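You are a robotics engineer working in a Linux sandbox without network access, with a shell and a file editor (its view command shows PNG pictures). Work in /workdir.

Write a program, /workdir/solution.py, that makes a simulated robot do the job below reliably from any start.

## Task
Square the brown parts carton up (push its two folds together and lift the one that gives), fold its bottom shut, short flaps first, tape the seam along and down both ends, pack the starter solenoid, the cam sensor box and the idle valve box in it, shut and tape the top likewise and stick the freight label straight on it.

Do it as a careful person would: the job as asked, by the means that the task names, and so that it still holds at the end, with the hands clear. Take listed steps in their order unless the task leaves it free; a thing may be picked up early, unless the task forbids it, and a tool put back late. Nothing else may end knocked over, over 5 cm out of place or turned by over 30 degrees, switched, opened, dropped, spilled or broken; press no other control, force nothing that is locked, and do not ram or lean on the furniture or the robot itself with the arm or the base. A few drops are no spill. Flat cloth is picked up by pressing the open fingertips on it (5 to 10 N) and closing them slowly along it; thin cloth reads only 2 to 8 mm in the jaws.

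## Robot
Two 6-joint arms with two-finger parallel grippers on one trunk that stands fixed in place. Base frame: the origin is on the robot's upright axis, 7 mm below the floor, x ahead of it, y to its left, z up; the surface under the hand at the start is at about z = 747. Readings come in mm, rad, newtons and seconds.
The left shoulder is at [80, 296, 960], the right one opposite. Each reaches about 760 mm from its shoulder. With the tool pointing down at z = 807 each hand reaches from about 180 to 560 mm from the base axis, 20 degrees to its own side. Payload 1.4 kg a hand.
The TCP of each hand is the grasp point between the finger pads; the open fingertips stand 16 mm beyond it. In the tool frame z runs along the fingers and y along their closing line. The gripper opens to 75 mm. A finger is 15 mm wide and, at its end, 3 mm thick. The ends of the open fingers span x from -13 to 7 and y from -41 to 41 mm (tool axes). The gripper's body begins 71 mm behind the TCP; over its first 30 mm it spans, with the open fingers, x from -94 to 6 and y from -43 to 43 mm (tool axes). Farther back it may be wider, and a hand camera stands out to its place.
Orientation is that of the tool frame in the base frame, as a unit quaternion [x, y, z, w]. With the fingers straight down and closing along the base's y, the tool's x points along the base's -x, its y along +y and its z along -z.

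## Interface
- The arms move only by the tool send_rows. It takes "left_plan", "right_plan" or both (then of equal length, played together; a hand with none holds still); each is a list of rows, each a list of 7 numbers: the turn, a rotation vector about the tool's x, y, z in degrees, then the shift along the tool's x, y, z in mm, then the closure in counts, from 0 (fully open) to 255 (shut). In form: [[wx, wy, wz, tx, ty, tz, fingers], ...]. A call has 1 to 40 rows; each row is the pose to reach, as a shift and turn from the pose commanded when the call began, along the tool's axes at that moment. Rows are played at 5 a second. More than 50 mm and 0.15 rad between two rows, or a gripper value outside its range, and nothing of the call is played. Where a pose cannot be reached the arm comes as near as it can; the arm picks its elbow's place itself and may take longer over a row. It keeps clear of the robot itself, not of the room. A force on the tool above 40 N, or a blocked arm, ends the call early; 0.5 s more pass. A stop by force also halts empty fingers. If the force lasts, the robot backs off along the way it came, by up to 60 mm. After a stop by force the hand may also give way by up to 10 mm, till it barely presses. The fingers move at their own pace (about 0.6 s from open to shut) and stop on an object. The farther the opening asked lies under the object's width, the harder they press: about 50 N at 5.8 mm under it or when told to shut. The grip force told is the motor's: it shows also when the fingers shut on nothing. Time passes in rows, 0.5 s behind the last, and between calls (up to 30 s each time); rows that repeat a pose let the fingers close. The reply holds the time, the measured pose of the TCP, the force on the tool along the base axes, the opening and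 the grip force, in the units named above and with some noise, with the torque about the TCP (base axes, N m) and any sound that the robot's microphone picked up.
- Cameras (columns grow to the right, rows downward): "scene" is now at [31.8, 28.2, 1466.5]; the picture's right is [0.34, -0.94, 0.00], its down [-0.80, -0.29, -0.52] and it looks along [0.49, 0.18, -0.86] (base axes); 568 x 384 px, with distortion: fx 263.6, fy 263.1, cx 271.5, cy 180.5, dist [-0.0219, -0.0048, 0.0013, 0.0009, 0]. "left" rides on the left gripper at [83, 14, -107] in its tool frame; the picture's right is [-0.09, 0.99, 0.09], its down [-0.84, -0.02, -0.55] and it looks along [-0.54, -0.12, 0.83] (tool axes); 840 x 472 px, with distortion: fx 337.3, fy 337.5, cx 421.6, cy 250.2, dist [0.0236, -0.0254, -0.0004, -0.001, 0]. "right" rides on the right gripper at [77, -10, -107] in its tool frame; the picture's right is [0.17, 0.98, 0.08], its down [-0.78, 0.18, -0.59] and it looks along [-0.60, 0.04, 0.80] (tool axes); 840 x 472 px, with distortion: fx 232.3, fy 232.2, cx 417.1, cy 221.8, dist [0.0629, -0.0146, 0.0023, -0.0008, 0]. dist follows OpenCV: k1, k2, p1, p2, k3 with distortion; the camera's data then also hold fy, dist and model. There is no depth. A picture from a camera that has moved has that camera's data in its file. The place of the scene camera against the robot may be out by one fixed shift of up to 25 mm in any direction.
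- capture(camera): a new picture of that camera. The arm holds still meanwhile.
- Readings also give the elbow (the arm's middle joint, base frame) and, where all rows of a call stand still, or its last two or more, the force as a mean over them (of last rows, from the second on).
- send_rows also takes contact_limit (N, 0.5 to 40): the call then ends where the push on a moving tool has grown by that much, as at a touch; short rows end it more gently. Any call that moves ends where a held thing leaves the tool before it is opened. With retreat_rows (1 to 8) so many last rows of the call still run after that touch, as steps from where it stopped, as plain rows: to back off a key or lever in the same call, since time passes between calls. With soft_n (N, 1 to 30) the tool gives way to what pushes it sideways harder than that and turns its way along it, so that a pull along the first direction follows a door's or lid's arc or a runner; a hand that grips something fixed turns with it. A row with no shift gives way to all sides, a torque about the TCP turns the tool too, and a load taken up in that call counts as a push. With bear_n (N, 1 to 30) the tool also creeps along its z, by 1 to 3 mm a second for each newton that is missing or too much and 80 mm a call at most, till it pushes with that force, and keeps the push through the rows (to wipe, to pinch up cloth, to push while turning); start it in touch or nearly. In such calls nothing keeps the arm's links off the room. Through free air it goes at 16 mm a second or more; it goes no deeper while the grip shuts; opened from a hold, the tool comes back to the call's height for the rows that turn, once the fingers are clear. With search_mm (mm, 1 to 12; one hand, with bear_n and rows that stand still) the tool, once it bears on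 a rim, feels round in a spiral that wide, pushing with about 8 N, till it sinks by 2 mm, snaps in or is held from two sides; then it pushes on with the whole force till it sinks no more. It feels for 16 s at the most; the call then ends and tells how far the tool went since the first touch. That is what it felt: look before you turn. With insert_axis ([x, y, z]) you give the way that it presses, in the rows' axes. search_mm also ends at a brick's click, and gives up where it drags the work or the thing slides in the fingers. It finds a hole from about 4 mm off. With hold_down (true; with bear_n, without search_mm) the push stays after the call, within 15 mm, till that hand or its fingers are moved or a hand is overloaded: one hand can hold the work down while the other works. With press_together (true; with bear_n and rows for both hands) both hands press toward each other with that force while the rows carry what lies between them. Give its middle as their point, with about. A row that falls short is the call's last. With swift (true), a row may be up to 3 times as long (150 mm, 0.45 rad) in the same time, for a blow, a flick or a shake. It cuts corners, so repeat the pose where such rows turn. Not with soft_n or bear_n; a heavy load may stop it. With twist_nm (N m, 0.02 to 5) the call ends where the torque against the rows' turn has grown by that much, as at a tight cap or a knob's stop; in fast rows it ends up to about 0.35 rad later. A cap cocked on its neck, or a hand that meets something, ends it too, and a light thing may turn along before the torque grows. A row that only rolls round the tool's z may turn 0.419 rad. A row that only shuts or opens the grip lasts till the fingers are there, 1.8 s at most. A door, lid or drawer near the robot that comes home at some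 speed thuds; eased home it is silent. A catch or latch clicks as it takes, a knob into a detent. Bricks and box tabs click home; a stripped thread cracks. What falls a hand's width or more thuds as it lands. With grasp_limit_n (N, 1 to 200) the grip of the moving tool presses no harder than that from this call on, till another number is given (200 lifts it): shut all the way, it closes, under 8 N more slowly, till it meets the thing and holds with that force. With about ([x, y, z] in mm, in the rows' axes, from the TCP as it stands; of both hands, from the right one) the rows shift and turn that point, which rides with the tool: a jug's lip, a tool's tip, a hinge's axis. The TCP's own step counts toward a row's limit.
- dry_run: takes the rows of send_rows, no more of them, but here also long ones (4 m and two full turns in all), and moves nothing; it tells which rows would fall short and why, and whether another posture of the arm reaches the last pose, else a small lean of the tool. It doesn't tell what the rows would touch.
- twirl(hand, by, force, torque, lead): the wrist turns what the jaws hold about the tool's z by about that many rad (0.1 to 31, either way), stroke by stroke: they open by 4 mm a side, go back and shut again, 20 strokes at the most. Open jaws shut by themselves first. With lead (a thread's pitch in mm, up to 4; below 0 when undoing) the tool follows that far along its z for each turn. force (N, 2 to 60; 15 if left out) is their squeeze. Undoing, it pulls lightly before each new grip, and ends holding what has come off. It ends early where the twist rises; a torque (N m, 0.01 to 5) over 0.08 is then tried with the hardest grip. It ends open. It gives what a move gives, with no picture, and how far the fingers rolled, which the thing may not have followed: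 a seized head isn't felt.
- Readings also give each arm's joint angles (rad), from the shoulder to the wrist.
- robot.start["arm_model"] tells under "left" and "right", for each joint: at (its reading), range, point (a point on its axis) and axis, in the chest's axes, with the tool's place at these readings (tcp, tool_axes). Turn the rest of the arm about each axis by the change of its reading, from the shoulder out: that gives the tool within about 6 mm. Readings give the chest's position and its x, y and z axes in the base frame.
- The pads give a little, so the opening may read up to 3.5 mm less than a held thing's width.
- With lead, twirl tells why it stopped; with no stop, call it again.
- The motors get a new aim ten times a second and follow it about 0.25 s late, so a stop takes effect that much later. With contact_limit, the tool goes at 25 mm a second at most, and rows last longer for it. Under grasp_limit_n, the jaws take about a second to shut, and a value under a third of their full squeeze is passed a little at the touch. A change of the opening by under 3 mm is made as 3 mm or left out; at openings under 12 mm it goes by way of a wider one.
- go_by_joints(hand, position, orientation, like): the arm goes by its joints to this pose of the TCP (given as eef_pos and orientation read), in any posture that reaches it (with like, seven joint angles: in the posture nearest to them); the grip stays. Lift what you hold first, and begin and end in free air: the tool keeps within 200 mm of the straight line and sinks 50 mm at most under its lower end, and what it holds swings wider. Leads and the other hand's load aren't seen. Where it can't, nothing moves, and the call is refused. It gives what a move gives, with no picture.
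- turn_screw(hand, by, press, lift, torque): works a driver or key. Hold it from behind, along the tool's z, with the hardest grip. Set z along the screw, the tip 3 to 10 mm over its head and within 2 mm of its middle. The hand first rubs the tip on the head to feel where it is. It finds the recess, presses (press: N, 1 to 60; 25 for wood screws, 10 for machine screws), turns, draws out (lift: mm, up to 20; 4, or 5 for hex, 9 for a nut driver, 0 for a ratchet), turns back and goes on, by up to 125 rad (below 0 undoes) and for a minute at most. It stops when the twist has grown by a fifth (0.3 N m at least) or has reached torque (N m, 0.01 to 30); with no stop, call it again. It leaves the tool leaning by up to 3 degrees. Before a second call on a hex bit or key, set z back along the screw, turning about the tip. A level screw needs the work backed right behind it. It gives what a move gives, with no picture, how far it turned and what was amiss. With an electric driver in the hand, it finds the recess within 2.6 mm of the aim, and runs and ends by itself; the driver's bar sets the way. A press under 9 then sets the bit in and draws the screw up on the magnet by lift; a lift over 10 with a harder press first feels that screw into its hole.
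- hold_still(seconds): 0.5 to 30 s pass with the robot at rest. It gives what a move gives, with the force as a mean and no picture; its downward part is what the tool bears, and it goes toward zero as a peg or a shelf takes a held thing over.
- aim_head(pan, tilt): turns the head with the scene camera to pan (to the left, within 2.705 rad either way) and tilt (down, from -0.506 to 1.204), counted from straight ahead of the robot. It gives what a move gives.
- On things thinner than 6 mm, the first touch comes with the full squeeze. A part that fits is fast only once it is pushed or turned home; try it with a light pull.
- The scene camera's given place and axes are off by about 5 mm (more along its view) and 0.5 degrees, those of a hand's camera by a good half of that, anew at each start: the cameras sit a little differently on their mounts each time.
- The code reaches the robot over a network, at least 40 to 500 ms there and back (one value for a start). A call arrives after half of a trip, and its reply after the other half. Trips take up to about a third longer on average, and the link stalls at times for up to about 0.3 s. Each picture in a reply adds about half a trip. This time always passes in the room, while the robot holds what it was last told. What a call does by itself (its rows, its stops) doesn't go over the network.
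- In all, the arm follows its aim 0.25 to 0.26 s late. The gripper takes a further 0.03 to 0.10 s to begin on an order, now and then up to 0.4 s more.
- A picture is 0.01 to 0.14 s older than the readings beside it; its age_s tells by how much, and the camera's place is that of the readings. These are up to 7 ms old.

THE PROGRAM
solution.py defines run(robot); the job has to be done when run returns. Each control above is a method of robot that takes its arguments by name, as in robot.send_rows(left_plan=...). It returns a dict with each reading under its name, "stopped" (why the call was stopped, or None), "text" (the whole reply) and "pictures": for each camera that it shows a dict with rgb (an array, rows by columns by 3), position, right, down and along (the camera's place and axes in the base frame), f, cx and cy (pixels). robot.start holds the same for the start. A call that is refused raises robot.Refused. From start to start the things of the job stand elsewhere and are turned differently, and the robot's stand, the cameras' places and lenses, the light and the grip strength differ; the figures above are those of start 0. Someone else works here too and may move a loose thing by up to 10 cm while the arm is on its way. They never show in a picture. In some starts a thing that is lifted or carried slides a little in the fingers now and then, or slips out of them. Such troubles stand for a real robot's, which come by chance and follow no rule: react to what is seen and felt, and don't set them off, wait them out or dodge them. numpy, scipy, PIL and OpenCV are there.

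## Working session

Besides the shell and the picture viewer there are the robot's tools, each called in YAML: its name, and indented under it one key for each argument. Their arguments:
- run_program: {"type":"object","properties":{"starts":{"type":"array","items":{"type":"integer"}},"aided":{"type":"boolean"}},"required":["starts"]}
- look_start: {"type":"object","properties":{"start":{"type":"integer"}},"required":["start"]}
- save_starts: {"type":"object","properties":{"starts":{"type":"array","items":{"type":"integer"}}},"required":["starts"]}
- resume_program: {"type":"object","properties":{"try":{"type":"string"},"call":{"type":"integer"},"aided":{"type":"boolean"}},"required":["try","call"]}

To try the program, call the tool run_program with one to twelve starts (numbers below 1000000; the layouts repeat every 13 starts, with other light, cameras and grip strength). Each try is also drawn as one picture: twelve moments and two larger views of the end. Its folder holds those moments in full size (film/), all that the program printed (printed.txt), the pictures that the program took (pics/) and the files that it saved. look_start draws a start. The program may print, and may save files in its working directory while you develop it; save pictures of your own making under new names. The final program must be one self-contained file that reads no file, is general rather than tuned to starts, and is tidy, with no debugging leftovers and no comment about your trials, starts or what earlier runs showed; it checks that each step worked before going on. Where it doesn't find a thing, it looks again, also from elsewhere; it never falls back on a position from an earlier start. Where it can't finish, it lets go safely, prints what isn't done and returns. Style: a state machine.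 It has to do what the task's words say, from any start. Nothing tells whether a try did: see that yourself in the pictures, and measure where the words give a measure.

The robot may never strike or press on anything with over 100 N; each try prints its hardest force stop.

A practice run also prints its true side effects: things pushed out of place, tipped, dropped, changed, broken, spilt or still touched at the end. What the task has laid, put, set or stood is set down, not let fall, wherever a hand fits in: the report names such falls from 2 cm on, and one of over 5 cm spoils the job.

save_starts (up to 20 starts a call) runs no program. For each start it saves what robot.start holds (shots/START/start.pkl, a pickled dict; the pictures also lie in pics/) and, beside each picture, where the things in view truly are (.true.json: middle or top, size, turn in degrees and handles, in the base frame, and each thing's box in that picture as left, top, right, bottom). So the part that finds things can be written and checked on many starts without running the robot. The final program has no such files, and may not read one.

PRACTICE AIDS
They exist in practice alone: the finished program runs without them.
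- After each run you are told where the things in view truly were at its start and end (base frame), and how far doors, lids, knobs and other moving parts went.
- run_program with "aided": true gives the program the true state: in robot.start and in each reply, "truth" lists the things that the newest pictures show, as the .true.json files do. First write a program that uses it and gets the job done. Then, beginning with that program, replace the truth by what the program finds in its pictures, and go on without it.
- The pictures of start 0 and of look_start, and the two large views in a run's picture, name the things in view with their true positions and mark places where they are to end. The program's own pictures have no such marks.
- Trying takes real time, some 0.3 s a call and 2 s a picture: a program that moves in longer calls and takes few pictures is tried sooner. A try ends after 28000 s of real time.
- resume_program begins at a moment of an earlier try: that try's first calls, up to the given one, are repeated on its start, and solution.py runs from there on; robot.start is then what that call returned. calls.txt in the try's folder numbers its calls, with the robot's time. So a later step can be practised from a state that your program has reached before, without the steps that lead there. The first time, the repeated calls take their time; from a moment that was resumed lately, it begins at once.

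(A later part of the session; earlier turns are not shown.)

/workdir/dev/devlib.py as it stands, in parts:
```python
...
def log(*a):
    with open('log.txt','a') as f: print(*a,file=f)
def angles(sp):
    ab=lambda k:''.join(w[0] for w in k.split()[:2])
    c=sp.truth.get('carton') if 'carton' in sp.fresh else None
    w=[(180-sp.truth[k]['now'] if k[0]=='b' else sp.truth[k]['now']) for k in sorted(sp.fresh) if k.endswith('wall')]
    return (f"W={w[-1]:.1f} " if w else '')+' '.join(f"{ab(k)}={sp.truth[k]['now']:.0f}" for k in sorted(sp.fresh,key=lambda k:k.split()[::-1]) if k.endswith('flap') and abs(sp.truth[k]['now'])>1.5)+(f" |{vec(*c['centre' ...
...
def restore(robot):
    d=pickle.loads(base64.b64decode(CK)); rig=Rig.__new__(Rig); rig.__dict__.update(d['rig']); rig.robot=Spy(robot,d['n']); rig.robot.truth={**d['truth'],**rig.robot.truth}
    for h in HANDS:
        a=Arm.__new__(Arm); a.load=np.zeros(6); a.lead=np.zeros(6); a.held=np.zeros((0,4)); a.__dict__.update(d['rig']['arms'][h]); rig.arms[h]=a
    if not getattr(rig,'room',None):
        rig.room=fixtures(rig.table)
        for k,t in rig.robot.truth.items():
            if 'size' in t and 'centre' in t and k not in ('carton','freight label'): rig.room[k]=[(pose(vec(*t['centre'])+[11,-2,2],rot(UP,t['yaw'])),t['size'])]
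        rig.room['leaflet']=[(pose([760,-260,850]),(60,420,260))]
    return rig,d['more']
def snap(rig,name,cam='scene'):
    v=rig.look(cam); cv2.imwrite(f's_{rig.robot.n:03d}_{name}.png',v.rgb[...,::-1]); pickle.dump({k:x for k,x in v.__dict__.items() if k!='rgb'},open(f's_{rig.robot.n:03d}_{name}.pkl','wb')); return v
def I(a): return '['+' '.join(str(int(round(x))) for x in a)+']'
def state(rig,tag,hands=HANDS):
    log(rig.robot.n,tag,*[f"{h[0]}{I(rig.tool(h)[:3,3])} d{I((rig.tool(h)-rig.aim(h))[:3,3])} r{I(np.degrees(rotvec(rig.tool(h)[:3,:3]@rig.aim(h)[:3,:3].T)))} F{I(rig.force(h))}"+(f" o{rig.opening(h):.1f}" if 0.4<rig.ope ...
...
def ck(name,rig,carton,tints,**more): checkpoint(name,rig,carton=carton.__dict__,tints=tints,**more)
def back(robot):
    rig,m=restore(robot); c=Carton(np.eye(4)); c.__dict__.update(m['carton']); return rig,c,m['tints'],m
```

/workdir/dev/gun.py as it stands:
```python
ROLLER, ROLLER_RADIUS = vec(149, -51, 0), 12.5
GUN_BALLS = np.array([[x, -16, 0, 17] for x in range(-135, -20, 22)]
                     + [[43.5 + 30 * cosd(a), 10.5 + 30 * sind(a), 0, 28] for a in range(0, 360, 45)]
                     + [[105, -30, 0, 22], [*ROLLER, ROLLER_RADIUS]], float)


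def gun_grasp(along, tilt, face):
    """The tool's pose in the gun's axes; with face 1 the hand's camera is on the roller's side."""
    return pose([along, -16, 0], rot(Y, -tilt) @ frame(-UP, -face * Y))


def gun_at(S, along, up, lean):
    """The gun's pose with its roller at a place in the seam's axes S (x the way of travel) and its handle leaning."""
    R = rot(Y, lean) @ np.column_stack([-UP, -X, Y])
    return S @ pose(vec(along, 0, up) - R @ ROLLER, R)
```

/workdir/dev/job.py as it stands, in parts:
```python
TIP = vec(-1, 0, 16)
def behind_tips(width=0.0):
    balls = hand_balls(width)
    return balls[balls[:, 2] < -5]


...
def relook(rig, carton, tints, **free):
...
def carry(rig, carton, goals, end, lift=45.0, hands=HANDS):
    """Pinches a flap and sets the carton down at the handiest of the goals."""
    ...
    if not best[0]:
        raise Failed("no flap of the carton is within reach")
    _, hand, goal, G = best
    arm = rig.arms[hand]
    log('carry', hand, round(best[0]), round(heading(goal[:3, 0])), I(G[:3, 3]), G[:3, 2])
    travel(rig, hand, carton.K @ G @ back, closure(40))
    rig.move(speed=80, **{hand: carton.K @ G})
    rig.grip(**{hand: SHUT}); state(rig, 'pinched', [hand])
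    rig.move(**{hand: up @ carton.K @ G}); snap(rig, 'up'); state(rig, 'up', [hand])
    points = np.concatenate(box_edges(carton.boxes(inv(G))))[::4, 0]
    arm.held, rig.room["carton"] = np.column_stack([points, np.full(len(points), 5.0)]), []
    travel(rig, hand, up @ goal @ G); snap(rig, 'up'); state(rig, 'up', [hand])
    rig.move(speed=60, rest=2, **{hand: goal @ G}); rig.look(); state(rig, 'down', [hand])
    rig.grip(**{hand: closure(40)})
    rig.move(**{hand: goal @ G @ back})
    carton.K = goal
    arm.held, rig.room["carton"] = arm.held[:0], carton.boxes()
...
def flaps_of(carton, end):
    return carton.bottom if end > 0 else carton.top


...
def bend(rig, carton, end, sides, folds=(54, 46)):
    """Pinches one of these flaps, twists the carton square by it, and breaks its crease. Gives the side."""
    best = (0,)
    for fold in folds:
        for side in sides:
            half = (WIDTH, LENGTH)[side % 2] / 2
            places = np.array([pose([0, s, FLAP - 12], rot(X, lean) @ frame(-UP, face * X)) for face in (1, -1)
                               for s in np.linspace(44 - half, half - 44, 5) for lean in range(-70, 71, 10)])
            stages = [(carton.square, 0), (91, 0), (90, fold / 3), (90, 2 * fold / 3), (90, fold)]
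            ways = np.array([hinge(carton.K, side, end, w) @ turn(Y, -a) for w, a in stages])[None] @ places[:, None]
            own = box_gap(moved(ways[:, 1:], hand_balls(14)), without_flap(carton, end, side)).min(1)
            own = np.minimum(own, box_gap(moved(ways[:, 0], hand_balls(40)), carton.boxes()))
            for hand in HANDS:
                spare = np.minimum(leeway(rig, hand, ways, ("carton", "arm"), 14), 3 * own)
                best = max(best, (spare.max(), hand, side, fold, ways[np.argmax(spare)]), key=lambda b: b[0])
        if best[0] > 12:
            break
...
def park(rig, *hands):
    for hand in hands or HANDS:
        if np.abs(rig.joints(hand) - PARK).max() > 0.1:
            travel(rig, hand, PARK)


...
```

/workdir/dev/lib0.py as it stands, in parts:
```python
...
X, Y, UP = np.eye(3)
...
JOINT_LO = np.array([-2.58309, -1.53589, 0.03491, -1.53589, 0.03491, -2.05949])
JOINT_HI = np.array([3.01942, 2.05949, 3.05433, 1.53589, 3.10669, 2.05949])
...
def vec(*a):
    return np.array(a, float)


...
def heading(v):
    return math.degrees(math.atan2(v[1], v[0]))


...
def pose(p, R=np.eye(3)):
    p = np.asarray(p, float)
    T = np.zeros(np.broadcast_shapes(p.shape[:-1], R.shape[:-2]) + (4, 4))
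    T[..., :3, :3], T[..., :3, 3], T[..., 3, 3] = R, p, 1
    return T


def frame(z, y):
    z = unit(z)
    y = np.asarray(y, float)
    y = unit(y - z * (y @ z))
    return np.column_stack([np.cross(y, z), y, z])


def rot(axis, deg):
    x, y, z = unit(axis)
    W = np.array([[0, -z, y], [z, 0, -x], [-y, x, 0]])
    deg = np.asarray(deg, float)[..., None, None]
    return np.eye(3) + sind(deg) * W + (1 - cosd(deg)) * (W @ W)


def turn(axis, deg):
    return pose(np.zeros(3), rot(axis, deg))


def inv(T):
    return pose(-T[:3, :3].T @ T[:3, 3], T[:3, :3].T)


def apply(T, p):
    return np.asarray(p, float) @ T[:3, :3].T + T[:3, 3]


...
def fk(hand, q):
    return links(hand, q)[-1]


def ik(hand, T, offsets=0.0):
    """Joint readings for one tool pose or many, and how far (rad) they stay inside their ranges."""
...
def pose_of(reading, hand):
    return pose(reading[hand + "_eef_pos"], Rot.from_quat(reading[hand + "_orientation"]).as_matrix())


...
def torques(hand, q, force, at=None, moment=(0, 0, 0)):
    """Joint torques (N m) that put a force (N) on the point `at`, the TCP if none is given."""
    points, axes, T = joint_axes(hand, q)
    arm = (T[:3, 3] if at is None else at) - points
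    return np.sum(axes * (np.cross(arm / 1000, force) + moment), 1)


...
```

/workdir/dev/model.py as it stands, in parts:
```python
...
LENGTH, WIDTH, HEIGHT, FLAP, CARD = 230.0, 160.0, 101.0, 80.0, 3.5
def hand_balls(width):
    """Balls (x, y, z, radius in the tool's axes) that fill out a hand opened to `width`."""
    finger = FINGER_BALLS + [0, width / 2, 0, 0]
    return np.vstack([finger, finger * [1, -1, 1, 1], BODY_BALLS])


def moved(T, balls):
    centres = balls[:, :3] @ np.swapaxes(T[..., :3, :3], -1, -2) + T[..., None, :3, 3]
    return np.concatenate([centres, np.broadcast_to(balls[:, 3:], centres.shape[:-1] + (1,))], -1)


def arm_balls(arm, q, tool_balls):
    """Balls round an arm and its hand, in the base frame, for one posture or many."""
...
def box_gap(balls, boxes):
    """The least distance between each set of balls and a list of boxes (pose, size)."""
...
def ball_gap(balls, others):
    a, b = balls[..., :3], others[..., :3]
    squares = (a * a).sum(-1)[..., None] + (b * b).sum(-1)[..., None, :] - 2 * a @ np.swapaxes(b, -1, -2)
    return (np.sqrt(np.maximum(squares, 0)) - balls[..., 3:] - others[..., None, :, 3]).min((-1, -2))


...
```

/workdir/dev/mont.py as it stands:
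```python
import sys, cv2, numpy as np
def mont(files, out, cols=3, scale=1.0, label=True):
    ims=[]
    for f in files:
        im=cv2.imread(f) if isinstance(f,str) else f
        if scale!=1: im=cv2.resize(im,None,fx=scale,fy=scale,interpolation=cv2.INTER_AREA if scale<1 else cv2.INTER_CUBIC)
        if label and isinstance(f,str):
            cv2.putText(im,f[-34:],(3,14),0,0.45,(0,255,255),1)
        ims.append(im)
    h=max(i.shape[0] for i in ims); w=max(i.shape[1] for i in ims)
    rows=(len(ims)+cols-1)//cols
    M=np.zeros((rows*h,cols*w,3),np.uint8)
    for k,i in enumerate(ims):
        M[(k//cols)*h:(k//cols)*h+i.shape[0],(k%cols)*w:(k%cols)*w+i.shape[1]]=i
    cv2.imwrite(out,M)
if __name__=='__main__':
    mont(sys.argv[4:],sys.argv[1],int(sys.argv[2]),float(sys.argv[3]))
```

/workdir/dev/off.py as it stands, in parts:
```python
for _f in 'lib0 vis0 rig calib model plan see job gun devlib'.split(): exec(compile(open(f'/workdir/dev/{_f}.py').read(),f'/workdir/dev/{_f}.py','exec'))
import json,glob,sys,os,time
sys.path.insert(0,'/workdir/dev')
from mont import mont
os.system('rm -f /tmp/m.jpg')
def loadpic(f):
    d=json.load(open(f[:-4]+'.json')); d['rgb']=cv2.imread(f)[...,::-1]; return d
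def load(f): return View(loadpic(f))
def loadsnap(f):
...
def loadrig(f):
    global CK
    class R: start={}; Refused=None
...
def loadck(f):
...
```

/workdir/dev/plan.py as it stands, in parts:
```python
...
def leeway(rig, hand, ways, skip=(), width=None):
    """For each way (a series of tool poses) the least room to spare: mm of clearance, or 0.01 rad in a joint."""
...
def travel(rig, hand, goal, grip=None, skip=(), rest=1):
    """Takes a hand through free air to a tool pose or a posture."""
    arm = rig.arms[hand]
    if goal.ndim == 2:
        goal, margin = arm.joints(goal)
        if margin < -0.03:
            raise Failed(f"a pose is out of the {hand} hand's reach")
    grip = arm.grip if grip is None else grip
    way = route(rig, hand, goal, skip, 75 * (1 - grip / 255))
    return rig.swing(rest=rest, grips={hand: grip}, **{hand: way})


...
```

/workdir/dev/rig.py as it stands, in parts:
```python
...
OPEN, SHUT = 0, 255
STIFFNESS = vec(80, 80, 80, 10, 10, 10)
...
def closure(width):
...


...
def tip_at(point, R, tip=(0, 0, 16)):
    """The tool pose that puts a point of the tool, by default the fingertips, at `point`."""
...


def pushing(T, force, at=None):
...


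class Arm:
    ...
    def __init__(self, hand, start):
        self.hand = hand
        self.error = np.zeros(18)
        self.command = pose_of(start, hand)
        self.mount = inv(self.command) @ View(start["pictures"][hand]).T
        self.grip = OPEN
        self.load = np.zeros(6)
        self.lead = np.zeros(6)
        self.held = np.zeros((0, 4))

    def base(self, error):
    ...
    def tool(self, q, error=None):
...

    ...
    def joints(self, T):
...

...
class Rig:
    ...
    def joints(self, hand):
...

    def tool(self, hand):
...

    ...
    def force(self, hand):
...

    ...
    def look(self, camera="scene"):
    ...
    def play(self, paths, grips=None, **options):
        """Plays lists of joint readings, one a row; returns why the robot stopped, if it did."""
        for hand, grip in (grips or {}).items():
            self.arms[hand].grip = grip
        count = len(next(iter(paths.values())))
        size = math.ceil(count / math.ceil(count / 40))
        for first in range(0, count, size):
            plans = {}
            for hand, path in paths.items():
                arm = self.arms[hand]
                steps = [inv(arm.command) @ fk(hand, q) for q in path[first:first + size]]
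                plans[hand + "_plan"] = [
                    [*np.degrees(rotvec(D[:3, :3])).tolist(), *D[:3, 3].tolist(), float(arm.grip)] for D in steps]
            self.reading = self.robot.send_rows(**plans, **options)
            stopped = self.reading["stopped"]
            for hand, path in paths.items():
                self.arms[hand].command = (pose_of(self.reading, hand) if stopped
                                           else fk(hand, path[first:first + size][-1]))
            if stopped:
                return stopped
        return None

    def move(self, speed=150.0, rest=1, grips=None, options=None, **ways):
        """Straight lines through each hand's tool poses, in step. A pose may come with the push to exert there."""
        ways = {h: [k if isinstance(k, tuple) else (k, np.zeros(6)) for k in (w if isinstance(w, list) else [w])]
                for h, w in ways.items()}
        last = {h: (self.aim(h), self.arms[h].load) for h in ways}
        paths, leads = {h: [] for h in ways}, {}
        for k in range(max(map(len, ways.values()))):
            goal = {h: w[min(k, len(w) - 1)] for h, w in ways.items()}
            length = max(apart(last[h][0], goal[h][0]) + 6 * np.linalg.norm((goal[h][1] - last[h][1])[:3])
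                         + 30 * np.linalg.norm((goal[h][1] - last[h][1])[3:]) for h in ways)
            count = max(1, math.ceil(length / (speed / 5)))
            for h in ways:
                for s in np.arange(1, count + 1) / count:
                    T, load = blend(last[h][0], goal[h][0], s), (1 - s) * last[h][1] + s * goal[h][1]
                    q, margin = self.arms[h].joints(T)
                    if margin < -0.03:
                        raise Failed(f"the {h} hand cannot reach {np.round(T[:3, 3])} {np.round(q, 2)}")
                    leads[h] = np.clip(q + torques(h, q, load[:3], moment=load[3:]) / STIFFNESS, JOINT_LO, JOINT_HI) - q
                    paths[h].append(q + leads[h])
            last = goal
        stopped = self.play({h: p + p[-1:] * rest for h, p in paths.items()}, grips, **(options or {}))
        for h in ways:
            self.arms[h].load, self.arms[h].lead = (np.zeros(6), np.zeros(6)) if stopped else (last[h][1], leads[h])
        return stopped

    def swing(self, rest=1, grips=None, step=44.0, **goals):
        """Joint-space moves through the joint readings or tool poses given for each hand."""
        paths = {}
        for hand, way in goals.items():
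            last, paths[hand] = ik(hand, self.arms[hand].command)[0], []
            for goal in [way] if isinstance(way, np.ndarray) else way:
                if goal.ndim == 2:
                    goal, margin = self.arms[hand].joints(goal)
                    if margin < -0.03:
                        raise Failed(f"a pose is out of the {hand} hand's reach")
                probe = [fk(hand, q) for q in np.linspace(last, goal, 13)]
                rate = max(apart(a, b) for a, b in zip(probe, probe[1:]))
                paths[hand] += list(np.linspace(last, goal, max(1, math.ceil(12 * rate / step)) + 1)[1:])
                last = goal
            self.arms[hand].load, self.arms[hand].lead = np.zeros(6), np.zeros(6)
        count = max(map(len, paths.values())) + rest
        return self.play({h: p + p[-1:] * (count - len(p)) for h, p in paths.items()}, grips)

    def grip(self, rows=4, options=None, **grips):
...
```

```bash
cd /workdir && python3 - <<'E'
s=open('dev/job.py').read()
s=s.replace('''            half = (WIDTH, LENGTH)[side % 2] / 2
''','''            half = (WIDTH / 2 - 44, LENGTH / 2 - 19)[side % 2]
''').replace("np.linspace(44 - half, half - 44, 5) for lean in range(-70, 71, 10)","np.linspace(-half, half, 7) for lean in range(-90, 91, 10)")
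s=s.replace("stages = [(carton.square, 0), (91, 0), (90, fold / 3), (90, 2 * fold / 3), (90, fold)]","stages = [(carton.square, 0)] + [(89, angle) for angle in np.linspace(0, fold, 4)]")
s=s.replace("; snap(rig, 'up'); state(rig, 'up', [hand])","")
open('dev/job.py','w').write(s)
E
cat >> dev/gun.py <<'E'


def gun_boxes(A):
    return [(A @ pose([-82, -16, 0]), (134, 24, 40)), (A @ pose([43.5, 10.5, -2]), (109, 109, 54)),
            (A @ pose([125, -35, -2]), (74, 58, 54))]


def move_gun(rig, A, B):
    """Moves the gun on the bench from A to B."""
    G = np.array([gun_grasp(-32, tilt, -1) for tilt in range(-30, 31, 10)]) @ pose(-5 * UP)
    up = pose(15 * UP)
    ways = np.stack([A @ G @ pose(-60 * UP), A @ G, up @ A @ G, up @ B @ G, B @ G, B @ G @ pose(-60 * UP)], 1)
    spare = leeway(rig, "right", ways, ("gun", "arm"), 50)
    way = ways[np.argmax(spare - 0.1 * np.abs(np.arange(-30, 31, 10)))]; log('move gun', I(spare))
    travel(rig, "right", way[0], closure(55), rest=0)
    rig.move(speed=80, right=way[1])
    rig.grip(right=SHUT); state(rig, 'gripped', ['right'])
    rig.move(speed=80, rest=3, right=pushing(way[2], 3 * UP)); rig.look(); state(rig, ('lifted', rig.reading['right_moment'], rig.robot.truth['red tape gun']), ['right'])
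    rig.move(speed=120, rest=2, right=[pushing(way[3], 3 * UP), way[4]])
    rig.grip(right=closure(55))
    rig.move(right=way[5])
    rig.room["gun"] = gun_boxes(B)
E
cat >> dev/devlib.py <<'E'
def true_gun(rig):
    rig.look(); t=rig.robot.truth['red tape gun']; return pose([t['centre'][0]+13,t['centre'][1],rig.table+29],rot(UP,t['yaw']))
E
cat > dev/e17.py <<'E'
def main(robot):
    rig,c,tints,m=back(robot)
    h=carry(rig,c,[pose([470,-130,c.K[2,3]],rot(UP,100))],1,lift=25); park(rig); relook(rig,c,tints)
    for s in (3,1):
        bend(rig,c,1,[s],(70,62,54)); relook(rig,c,tints,bottom=(0,5,0,5))
    ck('long',rig,c,tints)
    A=true_gun(rig); del rig.room['red tape gun']; rig.room['gun']=gun_boxes(A)
    B=A@pose([-20,0,0])@turn(UP,62)@pose([20,0,0])
    move_gun(rig,A,B); park(rig); B2=true_gun(rig); log(B[:3,3],heading(B[:3,0]),B2[:3,3],heading(B2[:3,0])); snap(rig,'gun')
    ck('turned',rig,c,tints,B=B)
E
./b dev/e17.py runs/034_start8/ck_short.pkl | tail -1; grep 'carry\|bend\|move gun' /tmp/fake/log.txt
```

```text
checkpoint turned 194 86.8 s
carry left 46 100 [85 82 116] [-0.6  0.  -0.8]
bend left 3 70 23 [ 0.2 -1.  -0.2]
bend left 1 70 21 [ 0.2 -1.  -0.2]
move gun [-80 -38 0 18 18 19 19]
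```

resume_program:
  try: "034_start8"
  call: 149
  aided: true

```text
start 8: the program ran to its end; ended at 377 s after 45 calls; force stops 0; side effects: none; picture: runs/035_start8/film.png
truly, at the start (base frame, mm): brown parts carton middle [378.0, -123.0, 734.0], turned -96.0 degrees; starter solenoid middle [320.0, 281.0, 756.0], turned 68.0 degrees; brown parts carton inside top [334.0, -118.0, 816.0], turned -96.0 degrees; cam sensor box middle [309.0, 148.0, 752.0], turned 46.0 degrees; idle valve box middle [412.0, 137.0, 757.0], turned 110.0 degrees; freight label middle [549.0, 137.0, 808.0], turned -69.0 degrees; brown parts carton left wall middle [382.0, -88.0, 741.0], turned to 2.0 degrees (shut 90.0, open 0.0); brown parts carton front bottom flap middle [287.0, -113.0, 734.0], turned to 0.0 degrees (shut 90.0, open 0.0); brown parts carton left bottom flap middle [295.0, -79.0, 741.0], turned to 0.0 degrees (shut 90.0, open 0.0); brown parts carton back wall middle [362.0, -282.0, 744.0], turned to 178.0 degrees (shut 90.0, open 0.0); brown parts carton front top flap middle [469.0, -132.0, 734.0], turned to 0.0 degrees (shut 90.0, open 0.0); brown parts carton left top flap middle [469.0, -97.0, 741.0], turned to 0.0 degrees (shut 90.0, open 0.0); brown parts carton back bottom flap middle [271.0, -272.0, 744.0], turned to 0.0 degrees (shut 90.0, open 0.0); brown parts carton back top flap middle [453.0, -291.0, 744.0], turned to 0.0 degrees (shut 90.0, open 0.0); label feeder middle [574.0, 146.0, 770.0], turned -69.0 degrees; red tape gun middle [470.0, -464.0, 761.0], turned -20.0 degrees
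truly, at the end (base frame, mm): brown parts carton middle [542.0, -116.0, 864.0], turned 101.0 degrees; starter solenoid middle [320.0, 281.0, 756.0], turned 68.0 degrees; cam sensor box middle [309.0, 148.0, 752.0], turned 46.0 degrees; idle valve box middle [412.0, 138.0, 757.0], turned 109.0 degrees; freight label middle [549.0, 137.0, 808.0], turned -69.0 degrees; red tape gun middle [467.0, -435.0, 761.0], turned 38.0 degrees
truly, parts that move: brown parts carton left wall turns from 90 (shut) to 0 (open) degrees: 2 at the start, 2 to 89.5 on the way, 89.1 at the end; brown parts carton front bottom flap turns from 90 (shut) to 0 (open) degrees: 0 at the start, -0.4 to 69.8 on the way, 34.4 at the end; brown parts carton left bottom flap turns from 90 (shut) to 0 (open) degrees: 0 at the start, -0.1 to 155 on the way, 86.7 at the end; brown parts carton back wall turns from 90 (shut) to 0 (open) degrees: 178 at the start, 90.5 to 178 on the way, 90.9 at the end; brown parts carton front top flap turns from 90 (shut) to 0 (open) degrees: 0 at the start, 0 to 2.3 on the way, 0.5 at the end; brown parts carton left top flap turns from 90 (shut) to 0 (open) degrees: 0 at the start, 0 to 1.2 on the way, 1.2 at the end; brown parts carton back bottom flap turns from 90 (shut) to 0 (open) degrees: 0 at the start, -2.4 to 71.4 on the way, 36.4 at the end; brown parts carton back top flap turns from 90 (shut) to 0 (open) degrees: 0 at the start, -0.8 to 1 on the way, 0.4 at the end
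```

```bash
cd /workdir && ./last 3 0.7
```

```text
/workdir/runs/035_start8
carry left 46 100 [85 82 116] [-0.6  0.  -0.8]
152 pinched l[306 -42 983] d[0 1 1] r[0 0 0] F[0 0 0] o2.6 W=87.6 lb=91 rb=88 |[ 469 -100  864] y100 t90
156 down l[376 -61 983] d[1 0 2] r[0 0 0] F[1 -1 2] o2.6 W=87.6 lb=85 rb=88 |[ 538 -119  864] y100 t90
seen [472 -131 865] 100 moved [2 -1 0] 87 [88 0 88 0] [0 0 0 0] 0.82  |[ 538 -119  864] y100 t90
bend left 3 70 23 [ 0.2 -1.  -0.2]
163 pinched l[536 -25 984] d[-1 1 0] r[0 0 0] F[-1 1 0] o2.6 W=87.6 lb=85 rb=88 |[ 538 -119  864] y100 t90
165 bent l[474 -34 939] d[0 1 0] r[0 0 0] F[-1 1 6] o2.6 W=89.5 fb=70 lb=89 rb=88 |[ 537 -118  864] y100 t90
seen [471 -133 865] 101 moved [-1 -2 0] 88 [88 0 88 35] [0 0 0 0] 0.76  |[ 539 -120  864] y100 t90
bend left 1 70 21 [ 0.2 -1.  -0.2]
174 pinched l[373 -51 983] d[0 0 0] r[0 0 0] F[0 0 0] o2.6 W=88.7 fb=35 lb=87 rb=88 |[ 538 -119  864] y100 t90
176 bent l[435 -41 937] d[0 -1 -1] r[0 1 1] F[-1 1 5] o2.6 W=89.5 bb=71 fb=34 lb=88 rb=89 |[ 540 -117  864] y101 t90
seen [475 -131 865] 102 moved [4 1 0] 88 [88 34 88 33] [0 0 0 0] 0.74  |[ 542 -116  864] y101 t90
checkpoint long 182
move gun [-80 -38 0 18 18 19 19]
186 gripped r[449 -466 783] d[2 2 15] r[0 0 0] F[-1 1 6] o21.8 W=89.1 bb=36 fb=34 lb=87 rb=88 |[ 542 -116  864] y101 t90
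188 ('lifted', [-0.14, 0.01, 0.08], {'name': 'red tape gun', 'centre': [475.0, -459.0, 762.0], 'size': [307.0, 125.0, 58.0], 'yaw': -20.0, 'tilt': 0, 'foot_top_z': [732.0, 791.0], 'handles': [[381.0, -443.0, 762.0]]}) r[448 -466 784] d[1 2 1] r[0 0 0] F[1 0 -2] o21.8 W=89.1 bb=36 fb=34 lb=87 rb=88 |[ 542 -116  864] y101 t90
[ 479.1 -443.8  763.4] 41.99999999999999 [ 480.  -435.   763.4] 38.0
checkpoint turned 194
```

View /tmp/m.jpg

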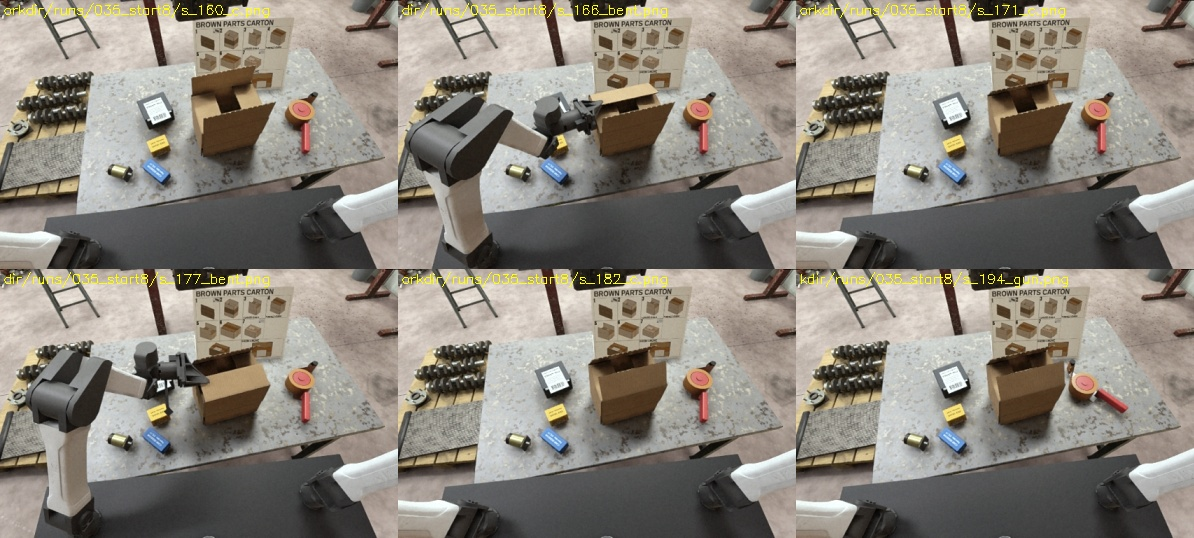

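```bash
cd /workdir && cat > /tmp/s7.py <<'E'
exec(open('/workdir/dev/off.py').read())
rig,c,tints,m=loadck('/workdir/runs/035_start8/ck_turned.pkl')
import itertools
P=list(itertools.product((60,90),range(40,86,9),range(-45,46,15),(1,-1)))
L,Rr=rig.arms['left'],rig.arms['right']
for z in (183,104):
  S=pose([470,-130,rig.table+z],rot(UP,100))
  T=np.array([S@tip_at(vec(s,0,0),rot(UP,y)@rot(Y,l)@frame(-UP,f*Y),TIP) for s,l,y,f in P]); W=np.stack([pose(70*UP)@T,T],1)
  s0=leeway(rig,'left',W,('carton','arm'),75); own=box_gap(moved(T,behind_tips(50)),[(S@pose(-50*UP),(230,160,100))]); lb=arm_balls(L,L.joints(T)[0],hand_balls(50))
  for tilt in (0,15):
    G=gun_grasp(-35,tilt,1); tb=np.vstack([hand_balls(22),moved(inv(G),GUN_BALLS)])
    for key in ((-90,13,35),(-50,13,35),(0,13,35)):
        q,mm=Rr.joints(gun_at(S,*key)@G); g=ball_gap(lb,arm_balls(Rr,q,tb)); s=np.minimum(np.minimum(s0,g),4*own+20); i=np.argmax(s); print(z,tilt,key,round(s[i]),P[i],round(s0[i]),round(g[i]),round(own[i]))
A=m['B']
for tilt in (0,10,20):
  for al in (-28,-35,-45):
    G=gun_grasp(al,tilt,1); print(tilt,al,round(float(box_gap(moved(G,hand_balls(45)),gun_boxes(np.eye(4))[1:]))),[int(leeway(rig,'right',np.array([[B@G,pose(60*UP)@B@G]]),('gun','arm','bench'),45)[0]) for B in [pose(A[:3,3],rot(UP,y)) for y in (20,30,38,45,55,65)]])
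E
python3 /tmp/s7.py
```

```text
183 0 (-90, 13, 35) 64 (90, 49, 15, -1) 85 64 12
183 0 (-50, 13, 35) 52 (90, 58, 0, -1) 79 57 8
183 0 (0, 13, 35) 39 (90, 58, 0, -1) 79 39 8
183 15 (-90, 13, 35) 62 (90, 49, 15, -1) 85 62 12
183 15 (-50, 13, 35) 52 (90, 58, 0, -1) 79 62 8
183 15 (0, 13, 35) 44 (90, 58, 0, -1) 79 44 8
104 0 (-90, 13, 35) 59 (90, 40, 0, -1) 66 59 15
104 0 (-50, 13, 35) 52 (90, 49, -15, -1) 56 52 12
104 0 (0, 13, 35) 33 (90, 58, 15, -1) 33 33 8
104 15 (-90, 13, 35) 62 (90, 40, 0, -1) 66 62 15
104 15 (-50, 13, 35) 56 (90, 49, -15, -1) 56 58 12
104 15 (0, 13, 35) 31 (90, 58, -15, -1) 31 37 8
0 -28 10 [-26, -7, 6, 19, 36, 45]
0 -35 17 [-25, -6, 8, 21, 38, 45]
0 -45 27 [-23, -4, 10, 23, 40, 45]
10 -28 10 [-21, -2, 12, 25, 43, 45]
10 -35 17 [-20, 0, 14, 27, 44, 45]
10 -45 27 [-18, 1, 16, 29, 47, 44]
20 -28 9 [-18, 1, 17, 30, 49, 43]
20 -35 16 [-16, 3, 19, 32, 50, 42]
20 -45 26 [-14, 6, 21, 35, 53, 41]
```

```bash
cd /workdir && python3 - <<'E'
s=open('dev/job.py').read()
s=s.replace("stages = [(carton.square, 0)] + [(89, angle) for angle in np.linspace(0, fold, 4)]","start = flaps_of(carton, end)[side]\n            stages = [(carton.square, start)] + [(89, max(angle, start)) for angle in np.linspace(0, fold, 4)]")
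open('dev/job.py','w').write(s)
s=open('dev/gun.py').read()
a=s.index('def move_gun')
s=s[:a]+'''def gun_way(rig, places, face, tilts):
    """The best grasp that takes the gun from the bench at all these places, and the room that it leaves."""
    choices = [(along, tilt) for along in (-32, -45, -58, -71) for tilt in tilts]
    G = np.array([gun_grasp(along, tilt, face) for along, tilt in choices])
    ways = np.stack([pose(lift * UP) @ A @ G for A in places for lift in (10, 60)], 1)
    own = box_gap(moved(G, hand_balls(45)), gun_boxes(np.eye(4))[1:])
    spare = np.minimum(leeway(rig, "right", ways, ("gun", "arm"), 50), np.minimum(2.5 * own, 22))
    best = np.argmax(spare + [0.05 * along - 0.05 * abs(tilt) for along, tilt in choices]); log('gun way', choices[best], spare[best])
    return G[best], spare[best]


def lift_gun(rig, A, G):
    travel(rig, "right", pose(60 * UP) @ A @ G, closure(55), rest=0)
    rig.move(speed=80, rest=2, right=A @ G)
    rig.grip(right=SHUT); state(rig, 'gripped', ['right'])
    rig.arms["right"].held, rig.room["gun"] = moved(inv(G), GUN_BALLS), []


def drop_gun(rig, B, G):
    rig.move(speed=80, rest=2, right=B @ G)
    rig.grip(right=closure(55))
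    rig.move(right=pose(60 * UP) @ B @ G)
    rig.arms["right"].held, rig.room["gun"] = np.zeros((0, 4)), gun_boxes(B)


def move_gun(rig, A, B):
    """Moves the gun on the bench from A to B."""
    G, _ = gun_way(rig, [A, B], -1, range(-30, 46, 15))
    lift_gun(rig, A, G)
    rig.move(right=[pushing(pose(15 * UP) @ T @ G, 2.5 * UP, T[:3, 3]) for T in (A, B)])
    drop_gun(rig, B, G)


def seam(rig, carton, end):
    """Axes on the middle of the shut face, x along the seam toward the left."""
    along = carton.K[:3, 0] * np.sign(carton.K[1, 0])
    return pose(carton.K[:3, 3] + (HEIGHT / 2 + 2) * UP, rot(UP, heading(along)))
'''
open('dev/gun.py','w').write(s)
E
cat > dev/e18.py <<'E'
def main(robot):
    rig,c,tints,m=back(robot)
    for s in (3,1):
        bend(rig,c,1,[s],(78,75)); relook(rig,c,tints,bottom=(0,5,0,5))
    A=true_gun(rig); del rig.room['red tape gun']; rig.room['gun']=gun_boxes(A)
    B=pose(A[:3,3]+[-30,-20,0],rot(UP,48))
    move_gun(rig,A,B); park(rig); B2=true_gun(rig); log(B[:3,3],B2[:3,3],heading(B2[:3,0])); snap(rig,'gun')
    G,_=gun_way(rig,[B2],1,(8,)); lift_gun(rig,B2,G); rig.move(right=pose(80*UP)@B2@G,rest=3); state(rig,rig.reading['right_moment'],['right']); snap(rig,'held','right')
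    S=seam(rig,c,1)
    travel(rig,'right',gun_at(S,-170,-55,15)@G,rest=3); state(rig,rig.reading['right_moment'],['right'])
    R=rot(Y,52)@frame(-UP,-Y); P=lambda z:S@tip_at(vec(85,0,z),R,TIP)
    travel(rig,'left',P(85),OPEN,rest=0)
    for z,w,f in ((45,75,2),(25,64,8),(0,50,16)):
        rig.move(speed=60,rest=2,grips=dict(left=closure(w)),left=pushing(P(z),-f*UP,apply(P(z),TIP))); rig.look('left'); state(rig,z,['left'])
    snap(rig,'hold'); log(rig.robot.truth['red tape gun'],I((rig.tool('right')@inv(G))[:3,3])); snap(rig,'hold','right'); snap(rig,'hold','left')
    ck('hold',rig,c,tints,A=A,B=B2,G=G,S=S)
E
./b dev/e18.py runs/035_start8/ck_long.pkl | tail -1; grep 'carry\|bend\|gun way' /tmp/fake/log.txt
```

```text
travel:raise Failed(f"a pose is out of the {hand} hand's reach") < lift_gun:travel(rig, "right", pose(60 * UP) @ A @ G, closure(55), rest=0) < main:G,_=gun_way(rig,[B2],1,(8,)); lift_gun(rig,B2,G); rig.move(right=pose( Failed("a pose is out of the right hand's reach") 62.2 s
bend left 3 75 6 [ 0.3 -0.9 -0.1]
bend left 1 75 3 [ 0.1 -1.  -0.1]
gun way (-71, 0) 22.0
gun way (-32, 8) -101.88537876563295
```

```bash
cd /workdir && sed -i "s/^    G,_=gun_way(rig,\[B2\]/    if heading(B2[:3,0])<0: B2=B\n&/" dev/e18.py && ./b dev/e18.py runs/035_start8/ck_long.pkl | tail -1
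```

```text
checkpoint hold 231 87.8 s
```

resume_program:
  try: "035_start8"
  call: 182
  aided: true

```text
start 8: the program ran to its end; ended at 455 s after 49 calls; force stops 0; side effects: wj carton back bottom is still touched; wj carton front bottom is still touched; wj tape gun is still touched; picture: runs/036_start8/film.png
truly, at the start (base frame, mm): brown parts carton middle [378.0, -123.0, 734.0], turned -96.0 degrees; starter solenoid middle [320.0, 281.0, 756.0], turned 68.0 degrees; brown parts carton inside top [334.0, -118.0, 816.0], turned -96.0 degrees; cam sensor box middle [309.0, 148.0, 752.0], turned 46.0 degrees; idle valve box middle [412.0, 137.0, 757.0], turned 110.0 degrees; freight label middle [549.0, 137.0, 808.0], turned -69.0 degrees; brown parts carton left wall middle [382.0, -88.0, 741.0], turned to 2.0 degrees (shut 90.0, open 0.0); brown parts carton front bottom flap middle [287.0, -113.0, 734.0], turned to 0.0 degrees (shut 90.0, open 0.0); brown parts carton left bottom flap middle [295.0, -79.0, 741.0], turned to 0.0 degrees (shut 90.0, open 0.0); brown parts carton back wall middle [362.0, -282.0, 744.0], turned to 178.0 degrees (shut 90.0, open 0.0); brown parts carton front top flap middle [469.0, -132.0, 734.0], turned to 0.0 degrees (shut 90.0, open 0.0); brown parts carton left top flap middle [469.0, -97.0, 741.0], turned to 0.0 degrees (shut 90.0, open 0.0); brown parts carton back bottom flap middle [271.0, -272.0, 744.0], turned to 0.0 degrees (shut 90.0, open 0.0); brown parts carton back top flap middle [453.0, -291.0, 744.0], turned to 0.0 degrees (shut 90.0, open 0.0); label feeder middle [574.0, 146.0, 770.0], turned -69.0 degrees; red tape gun middle [470.0, -464.0, 761.0], turned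 -20.0 degrees
truly, at the end (base frame, mm): brown parts carton middle [543.0, -112.0, 864.0], turned 103.0 degrees; starter solenoid middle [320.0, 281.0, 756.0], turned 68.0 degrees; brown parts carton inside top [464.0, -131.0, 909.0], turned 103.0 degrees; cam sensor box middle [309.0, 148.0, 752.0], turned 46.0 degrees; idle valve box middle [412.0, 138.0, 757.0], turned 109.0 degrees; freight label middle [549.0, 137.0, 808.0], turned -69.0 degrees; brown parts carton right bottom flap middle [446.0, -57.0, 911.0], turned to 90.0 degrees (shut 90.0, open 0.0); red tape gun middle [492.0, -304.0, 973.0], turned -112.0 degrees; brown parts carton right wall middle [436.0, -17.0, 864.0], turned to 89.6 degrees (shut 90.0, open 0.0); brown parts carton back bottom flap middle [423.0, -140.0, 914.0], turned to 90.3 degrees (shut 90.0, open 0.0); brown parts carton front bottom flap middle [504.0, -122.0, 914.0], turned to 90.2 degrees (shut 90.0, open 0.0); brown parts carton left bottom flap middle [481.0, -205.0, 911.0], turned to 90.0 degrees (shut 90.0, open 0.0); brown parts carton back wall middle [384.0, -150.0, 864.0], turned to 90.4 degrees (shut 90.0, open 0.0); brown parts carton left wall middle [491.0, -245.0, 864.0], turned to 89.6 degrees (shut 90.0, open 0.0); brown parts carton right top flap middle [437.0, -17.0, 777.0], turned to -0.0 degrees (shut 90.0, open 0.0); brown parts carton front top flap middle [543.0, -112.0, 773.0], turned to 0.6 degrees (shut 90.0, open 0.0)
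truly, parts that move: brown parts carton left wall turns from 90 (shut) to 0 (open) degrees: 2 at the start, 2 to 89.9 on the way, 89.6 at the end; brown parts carton front bottom flap turns from 90 (shut) to 0 (open) degrees: 0 at the start, -0.4 to 90.2 on the way, 90.2 at the end; brown parts carton left bottom flap turns from 90 (shut) to 0 (open) degrees: 0 at the start, 0 to 90.7 on the way, 90 at the end; brown parts carton back wall turns from 90 (shut) to 0 (open) degrees: 178 at the start, 90.1 to 178 on the way, 90.4 at the end; brown parts carton front top flap turns from 90 (shut) to 0 (open) degrees: 0 at the start, 0 to 1.4 on the way, 0.6 at the end; brown parts carton left top flap turns from 90 (shut) to 0 (open) degrees: 0 at the start, 0 to 1.2 on the way, 1.2 at the end; brown parts carton back bottom flap turns from 90 (shut) to 0 (open) degrees: 0 at the start, -2.4 to 90.3 on the way, 90.3 at the end; brown parts carton back top flap turns from 90 (shut) to 0 (open) degrees: 0 at the start, 0 to 1.3 on the way, 1 at the end
```

```bash
cd /workdir && ./last; python3 dev/mont.py /tmp/m.jpg 2 0.85 $(ls runs/036*/s_*.png | tail -4)
```

```text
/workdir/runs/036_start8
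bend left 3 75 6 [ 0.3 -0.9 -0.1]
185 pinched l[500 -29 975] d[2 2 2] r[0 -1 0] F[0 1 1] o2.6 W=89.0 bb=36 fb=34 lb=87 rb=88 |[ 542 -116  864] y101 t90
187 bent l[470 -35 933] d[0 1 0] r[1 0 0] F[1 0 5] o2.6 W=89.9 bb=36 fb=75 lb=89 rb=89 |[ 541 -115  864] y102 t90
seen [475 -130 865] 104 moved [0 1 0] 88 [88 34 88 39] [0 0 0 0] 0.77  |[ 541 -113  864] y102 t90
bend left 1 75 3 [ 0.1 -1.  -0.1]
196 pinched l[407 -43 974] d[-1 2 2] r[0 0 0] F[-1 0 0] o2.6 W=88.8 bb=34 fb=40 lb=88 rb=88 |[ 540 -112  864] y103 t90
198 bent l[434 -39 932] d[-2 0 -1] r[0 1 0] F[-2 2 5] o2.6 W=89.8 bb=76 fb=40 lb=89 rb=89 |[ 539 -113  864] y103 t90
seen [477 -131 865] 105 moved [2 -1 0] 88 [88 36 88 38] [0 0 0 0] 0.75  |[ 544 -113  864] y104 t90
gun way (-71, 0) 22.0
208 gripped r[411 -454 765] d[0 1 2] r[0 0 0] F[0 0 1] o21.8 W=89.4 bb=41 fb=40 lb=87 rb=88 |[ 544 -113  864] y104 t90
[ 453.  -484.   763.4] [ 452.  -476.   763.4] 47.0
gun way (-32, 8) 22.0
218 gripped r[444 -512 765] d[2 -2 1] r[0 0 0] F[0 0 0] o21.8 W=89.4 bb=41 fb=40 lb=87 |[ 544 -113  864] y104 t90
219 [-0.21, 0.07, 0.01] r[436 -513 829] d[-6 -3 -14] r[-1 2 0] F[0 0 -4] o21.8 W=89.4 bb=41 fb=40 lb=87 |[ 544 -113  864] y104 t90
221 [0.14, 0.01, -0.02] r[507 -282 1006] d[-10 1 -41] r[1 8 0] F[1 0 -4] o21.8 W=89.4 bb=41 fb=40 lb=87 rb=88 |[ 544 -113  864] y104 t90
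224 45 l[454 -37 980] d[2 -1 8] r[0 -1 0] F[-1 0 3] W=89.5 bb=45 fb=45 lb=87 rb=88 |[ 543 -113  864] y104 t90
226 25 l[452 -35 952] d[1 1 1] r[0 0 0] F[0 0 8] o65.5 W=89.6 bb=68 fb=70 lb=89 rb=88 |[ 543 -112  864] y103 t90
228 0 l[455 -37 930] d[3 -1 3] r[0 -1 1] F[0 0 16] o50.5 W=89.6 bb=90 fb=90 lb=90 rb=90 |[ 543 -112  864] y103 t90
{'name': 'red tape gun', 'centre': [492.0, -304.0, 973.0], 'size': [307.0, 125.0, 58.0], 'yaw': -112.0, 'tilt': 82, 'foot_top_z': [808.0, 1138.0], 'handles': [[496.0, -268.0, 1060.0]]} [509 -305 978]
checkpoint hold 231
```

View /tmp/m.jpg

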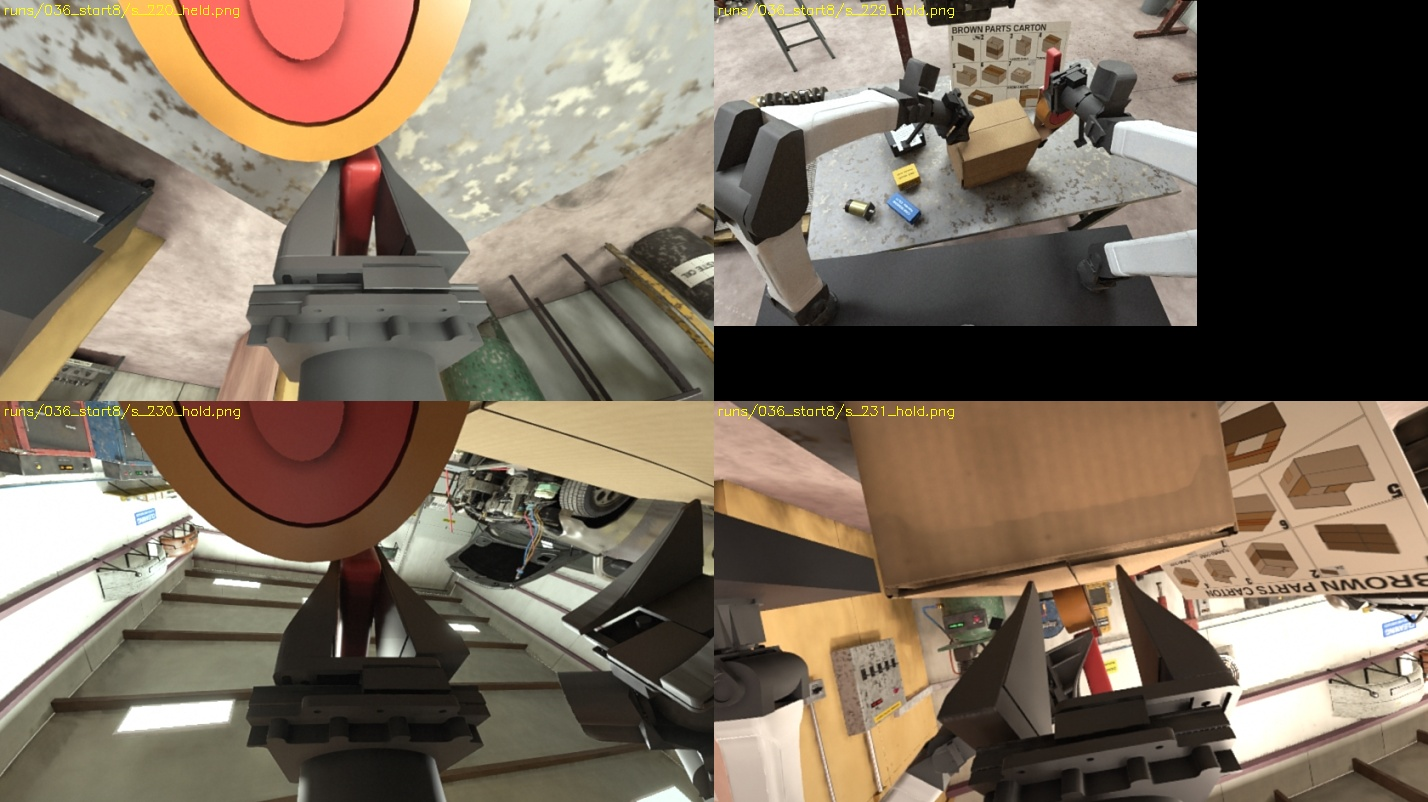

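```bash
cd /workdir && python3 - <<'E'
s=open('dev/rig.py').read()
s=s.replace('''        self.held = np.zeros((0, 4))
''','''        self.take()

    def take(self, balls=np.zeros((0, 4)), weight=0.0, middle=np.zeros(3)):
        """Notes what the hand holds: balls round it, its weight and its centre of mass, in the tool's axes."""
        self.held, self.weight, self.middle = balls, weight, middle

    def lead_for(self, q, load=np.zeros(6)):
        """How far the soft joints' command has to lead for the hand to bear what it holds and to exert `load`."""
        torque = (torques(self.hand, q, load[:3], moment=load[3:])
                  + torques(self.hand, q, self.weight * UP, apply(fk(self.hand, q), self.middle)))
        return np.clip(q + torque / STIFFNESS, JOINT_LO, JOINT_HI) - q
''')
s=s.replace("np.clip(q + torques(h, q, load[:3], moment=load[3:]) / STIFFNESS, JOINT_LO, JOINT_HI) - q","self.arms[h].lead_for(q, load)")
s=s.replace('''            last, paths[hand] = ik(hand, self.arms[hand].command)[0], []
''','''            arm = self.arms[hand]
            last, paths[hand] = ik(hand, arm.command)[0], []
''').replace('''                probe = [fk''','''                arm.load, arm.lead = np.zeros(6), arm.lead_for(goal)
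                goal = goal + arm.lead
                probe = [fk''').replace('''            self.arms[hand].load, self.arms[hand].lead = np.zeros(6), np.zeros(6)
''','').replace("goal, margin = self.arms[hand].joints(goal)","goal, margin = arm.joints(goal)")
s=s.replace('''        for h in ways:
            self.arms[h].load, self.arms[h].lead = (np.zeros(6), np.zeros(6)) if stopped else (last[h][1], leads[h])
        return stopped
''','').replace('''        stopped = self.play({h: p + p[-1:] * rest''','''        for h in ways:
            self.arms[h].load, self.arms[h].lead = last[h][1], leads[h]
        return self.play({h: p + p[-1:] * rest''')
s=s.replace('''                self.arms[hand].command = (pose_of(self.reading, hand) if stopped
                                           else fk(hand, path[first:first + size][-1]))
''','''                arm = self.arms[hand]
                arm.command = fk(hand, path[first:first + size][-1])
                if stopped:
                    arm.command = pose_of(self.reading, hand)
                    arm.load, arm.lead = np.zeros(6), arm.lead_for(self.joints(hand))
''')
open('dev/rig.py','w').write(s)
s=open('dev/devlib.py').read().replace("a.held=np.zeros((0,4));","a.take();"); open('dev/devlib.py','w').write(s)
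s=open('dev/gun.py').read()
s=s.replace('''    rig.arms["right"].held, rig.room["gun"] = moved(inv(G), GUN_BALLS), []''','''    rig.arms["right"].take(moved(inv(G), GUN_BALLS), GUN_WEIGHT, apply(inv(G), GUN_MIDDLE))
    rig.room["gun"] = []''').replace('''    rig.arms["right"].held, rig.room["gun"] = np.zeros((0, 4)), gun_boxes(B)''','''    rig.arms["right"].take()
    rig.room["gun"] = gun_boxes(B)''').replace("GUN_BALLS = ","GUN_WEIGHT, GUN_MIDDLE = 4.4, vec(22, -5, -3)\nGUN_BALLS = ",1)
open('dev/gun.py','w').write(s)
E
cat > dev/e19.py <<'E'
def main(robot):
    rig,c,tints,m=back(robot); G,S=m['G'],m['S']@turn(UP,-1.5)
    rig.arms["right"].take(moved(inv(G), GUN_BALLS), GUN_WEIGHT, apply(inv(G), GUN_MIDDLE))
    known=set(rig.robot.truth)
    def key(s,z,lean,fs=0,fz=0):
        A=gun_at(S,s,z,lean); return pushing(A@G,S[:3,:3]@vec(fs,0,fz),apply(A,ROLLER))
    def rep(tag):
        rig.look('right'); A=inv(S)@rig.tool('right')@inv(G)
        log(rig.robot.n,tag,I(apply(A,ROLLER)),'lean',round(math.degrees(math.atan2(-A[0,0],-A[2,0]))),'ax',I(57*A[[0,2],2]),'F',I(rig.force('right')@S[:3,:3]+4.4*UP),angles(rig.robot),[rig.robot.truth[k] for k in rig.robot.fresh-known if 'flap' not in k])
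    def go(*K): rig.move(speed=60,rest=2,right=[key(*k) for k in K]); rep(K[-1])
    go((-160,-55,15))
    go((-129,-55,15),(-129,-55,15,5))
    go((-129,-25,20,5)); go((-129,0,25,5))
    go((-124,9,30,5,-5),(-115,13,35,0,-10),(-85,13,35,0,-12)); snap(rig,'top')
    go((-10,13,35,0,-12)); snap(rig,'top'); ck('mid',rig,c,tints,**{**{k:m[k] for k in 'ABG'},'S':S})
E
./b dev/e19.py runs/036_start8/ck_hold.pkl | tail -1
```

```text
fake: send_rows:assert np.linalg.norm(D[:3,3])<50 and np.linalg.norm(rotvec(D[:3,:3])) < f:r=getattr(s.r,name)(**k); s.n+=1; s.eat(r) < play:self.reading = self.robot.send_rows(**plans, **options) < move:return self.play({h: p + p[-1:] * rest for h, p in paths.items()}, gri < go:def go(*K): rig.move(speed=60,rest=2,right=[key(*k) for k in K]); rep( < main:go((-160,-55,15)) AssertionError('row too long') 0.0 s
```

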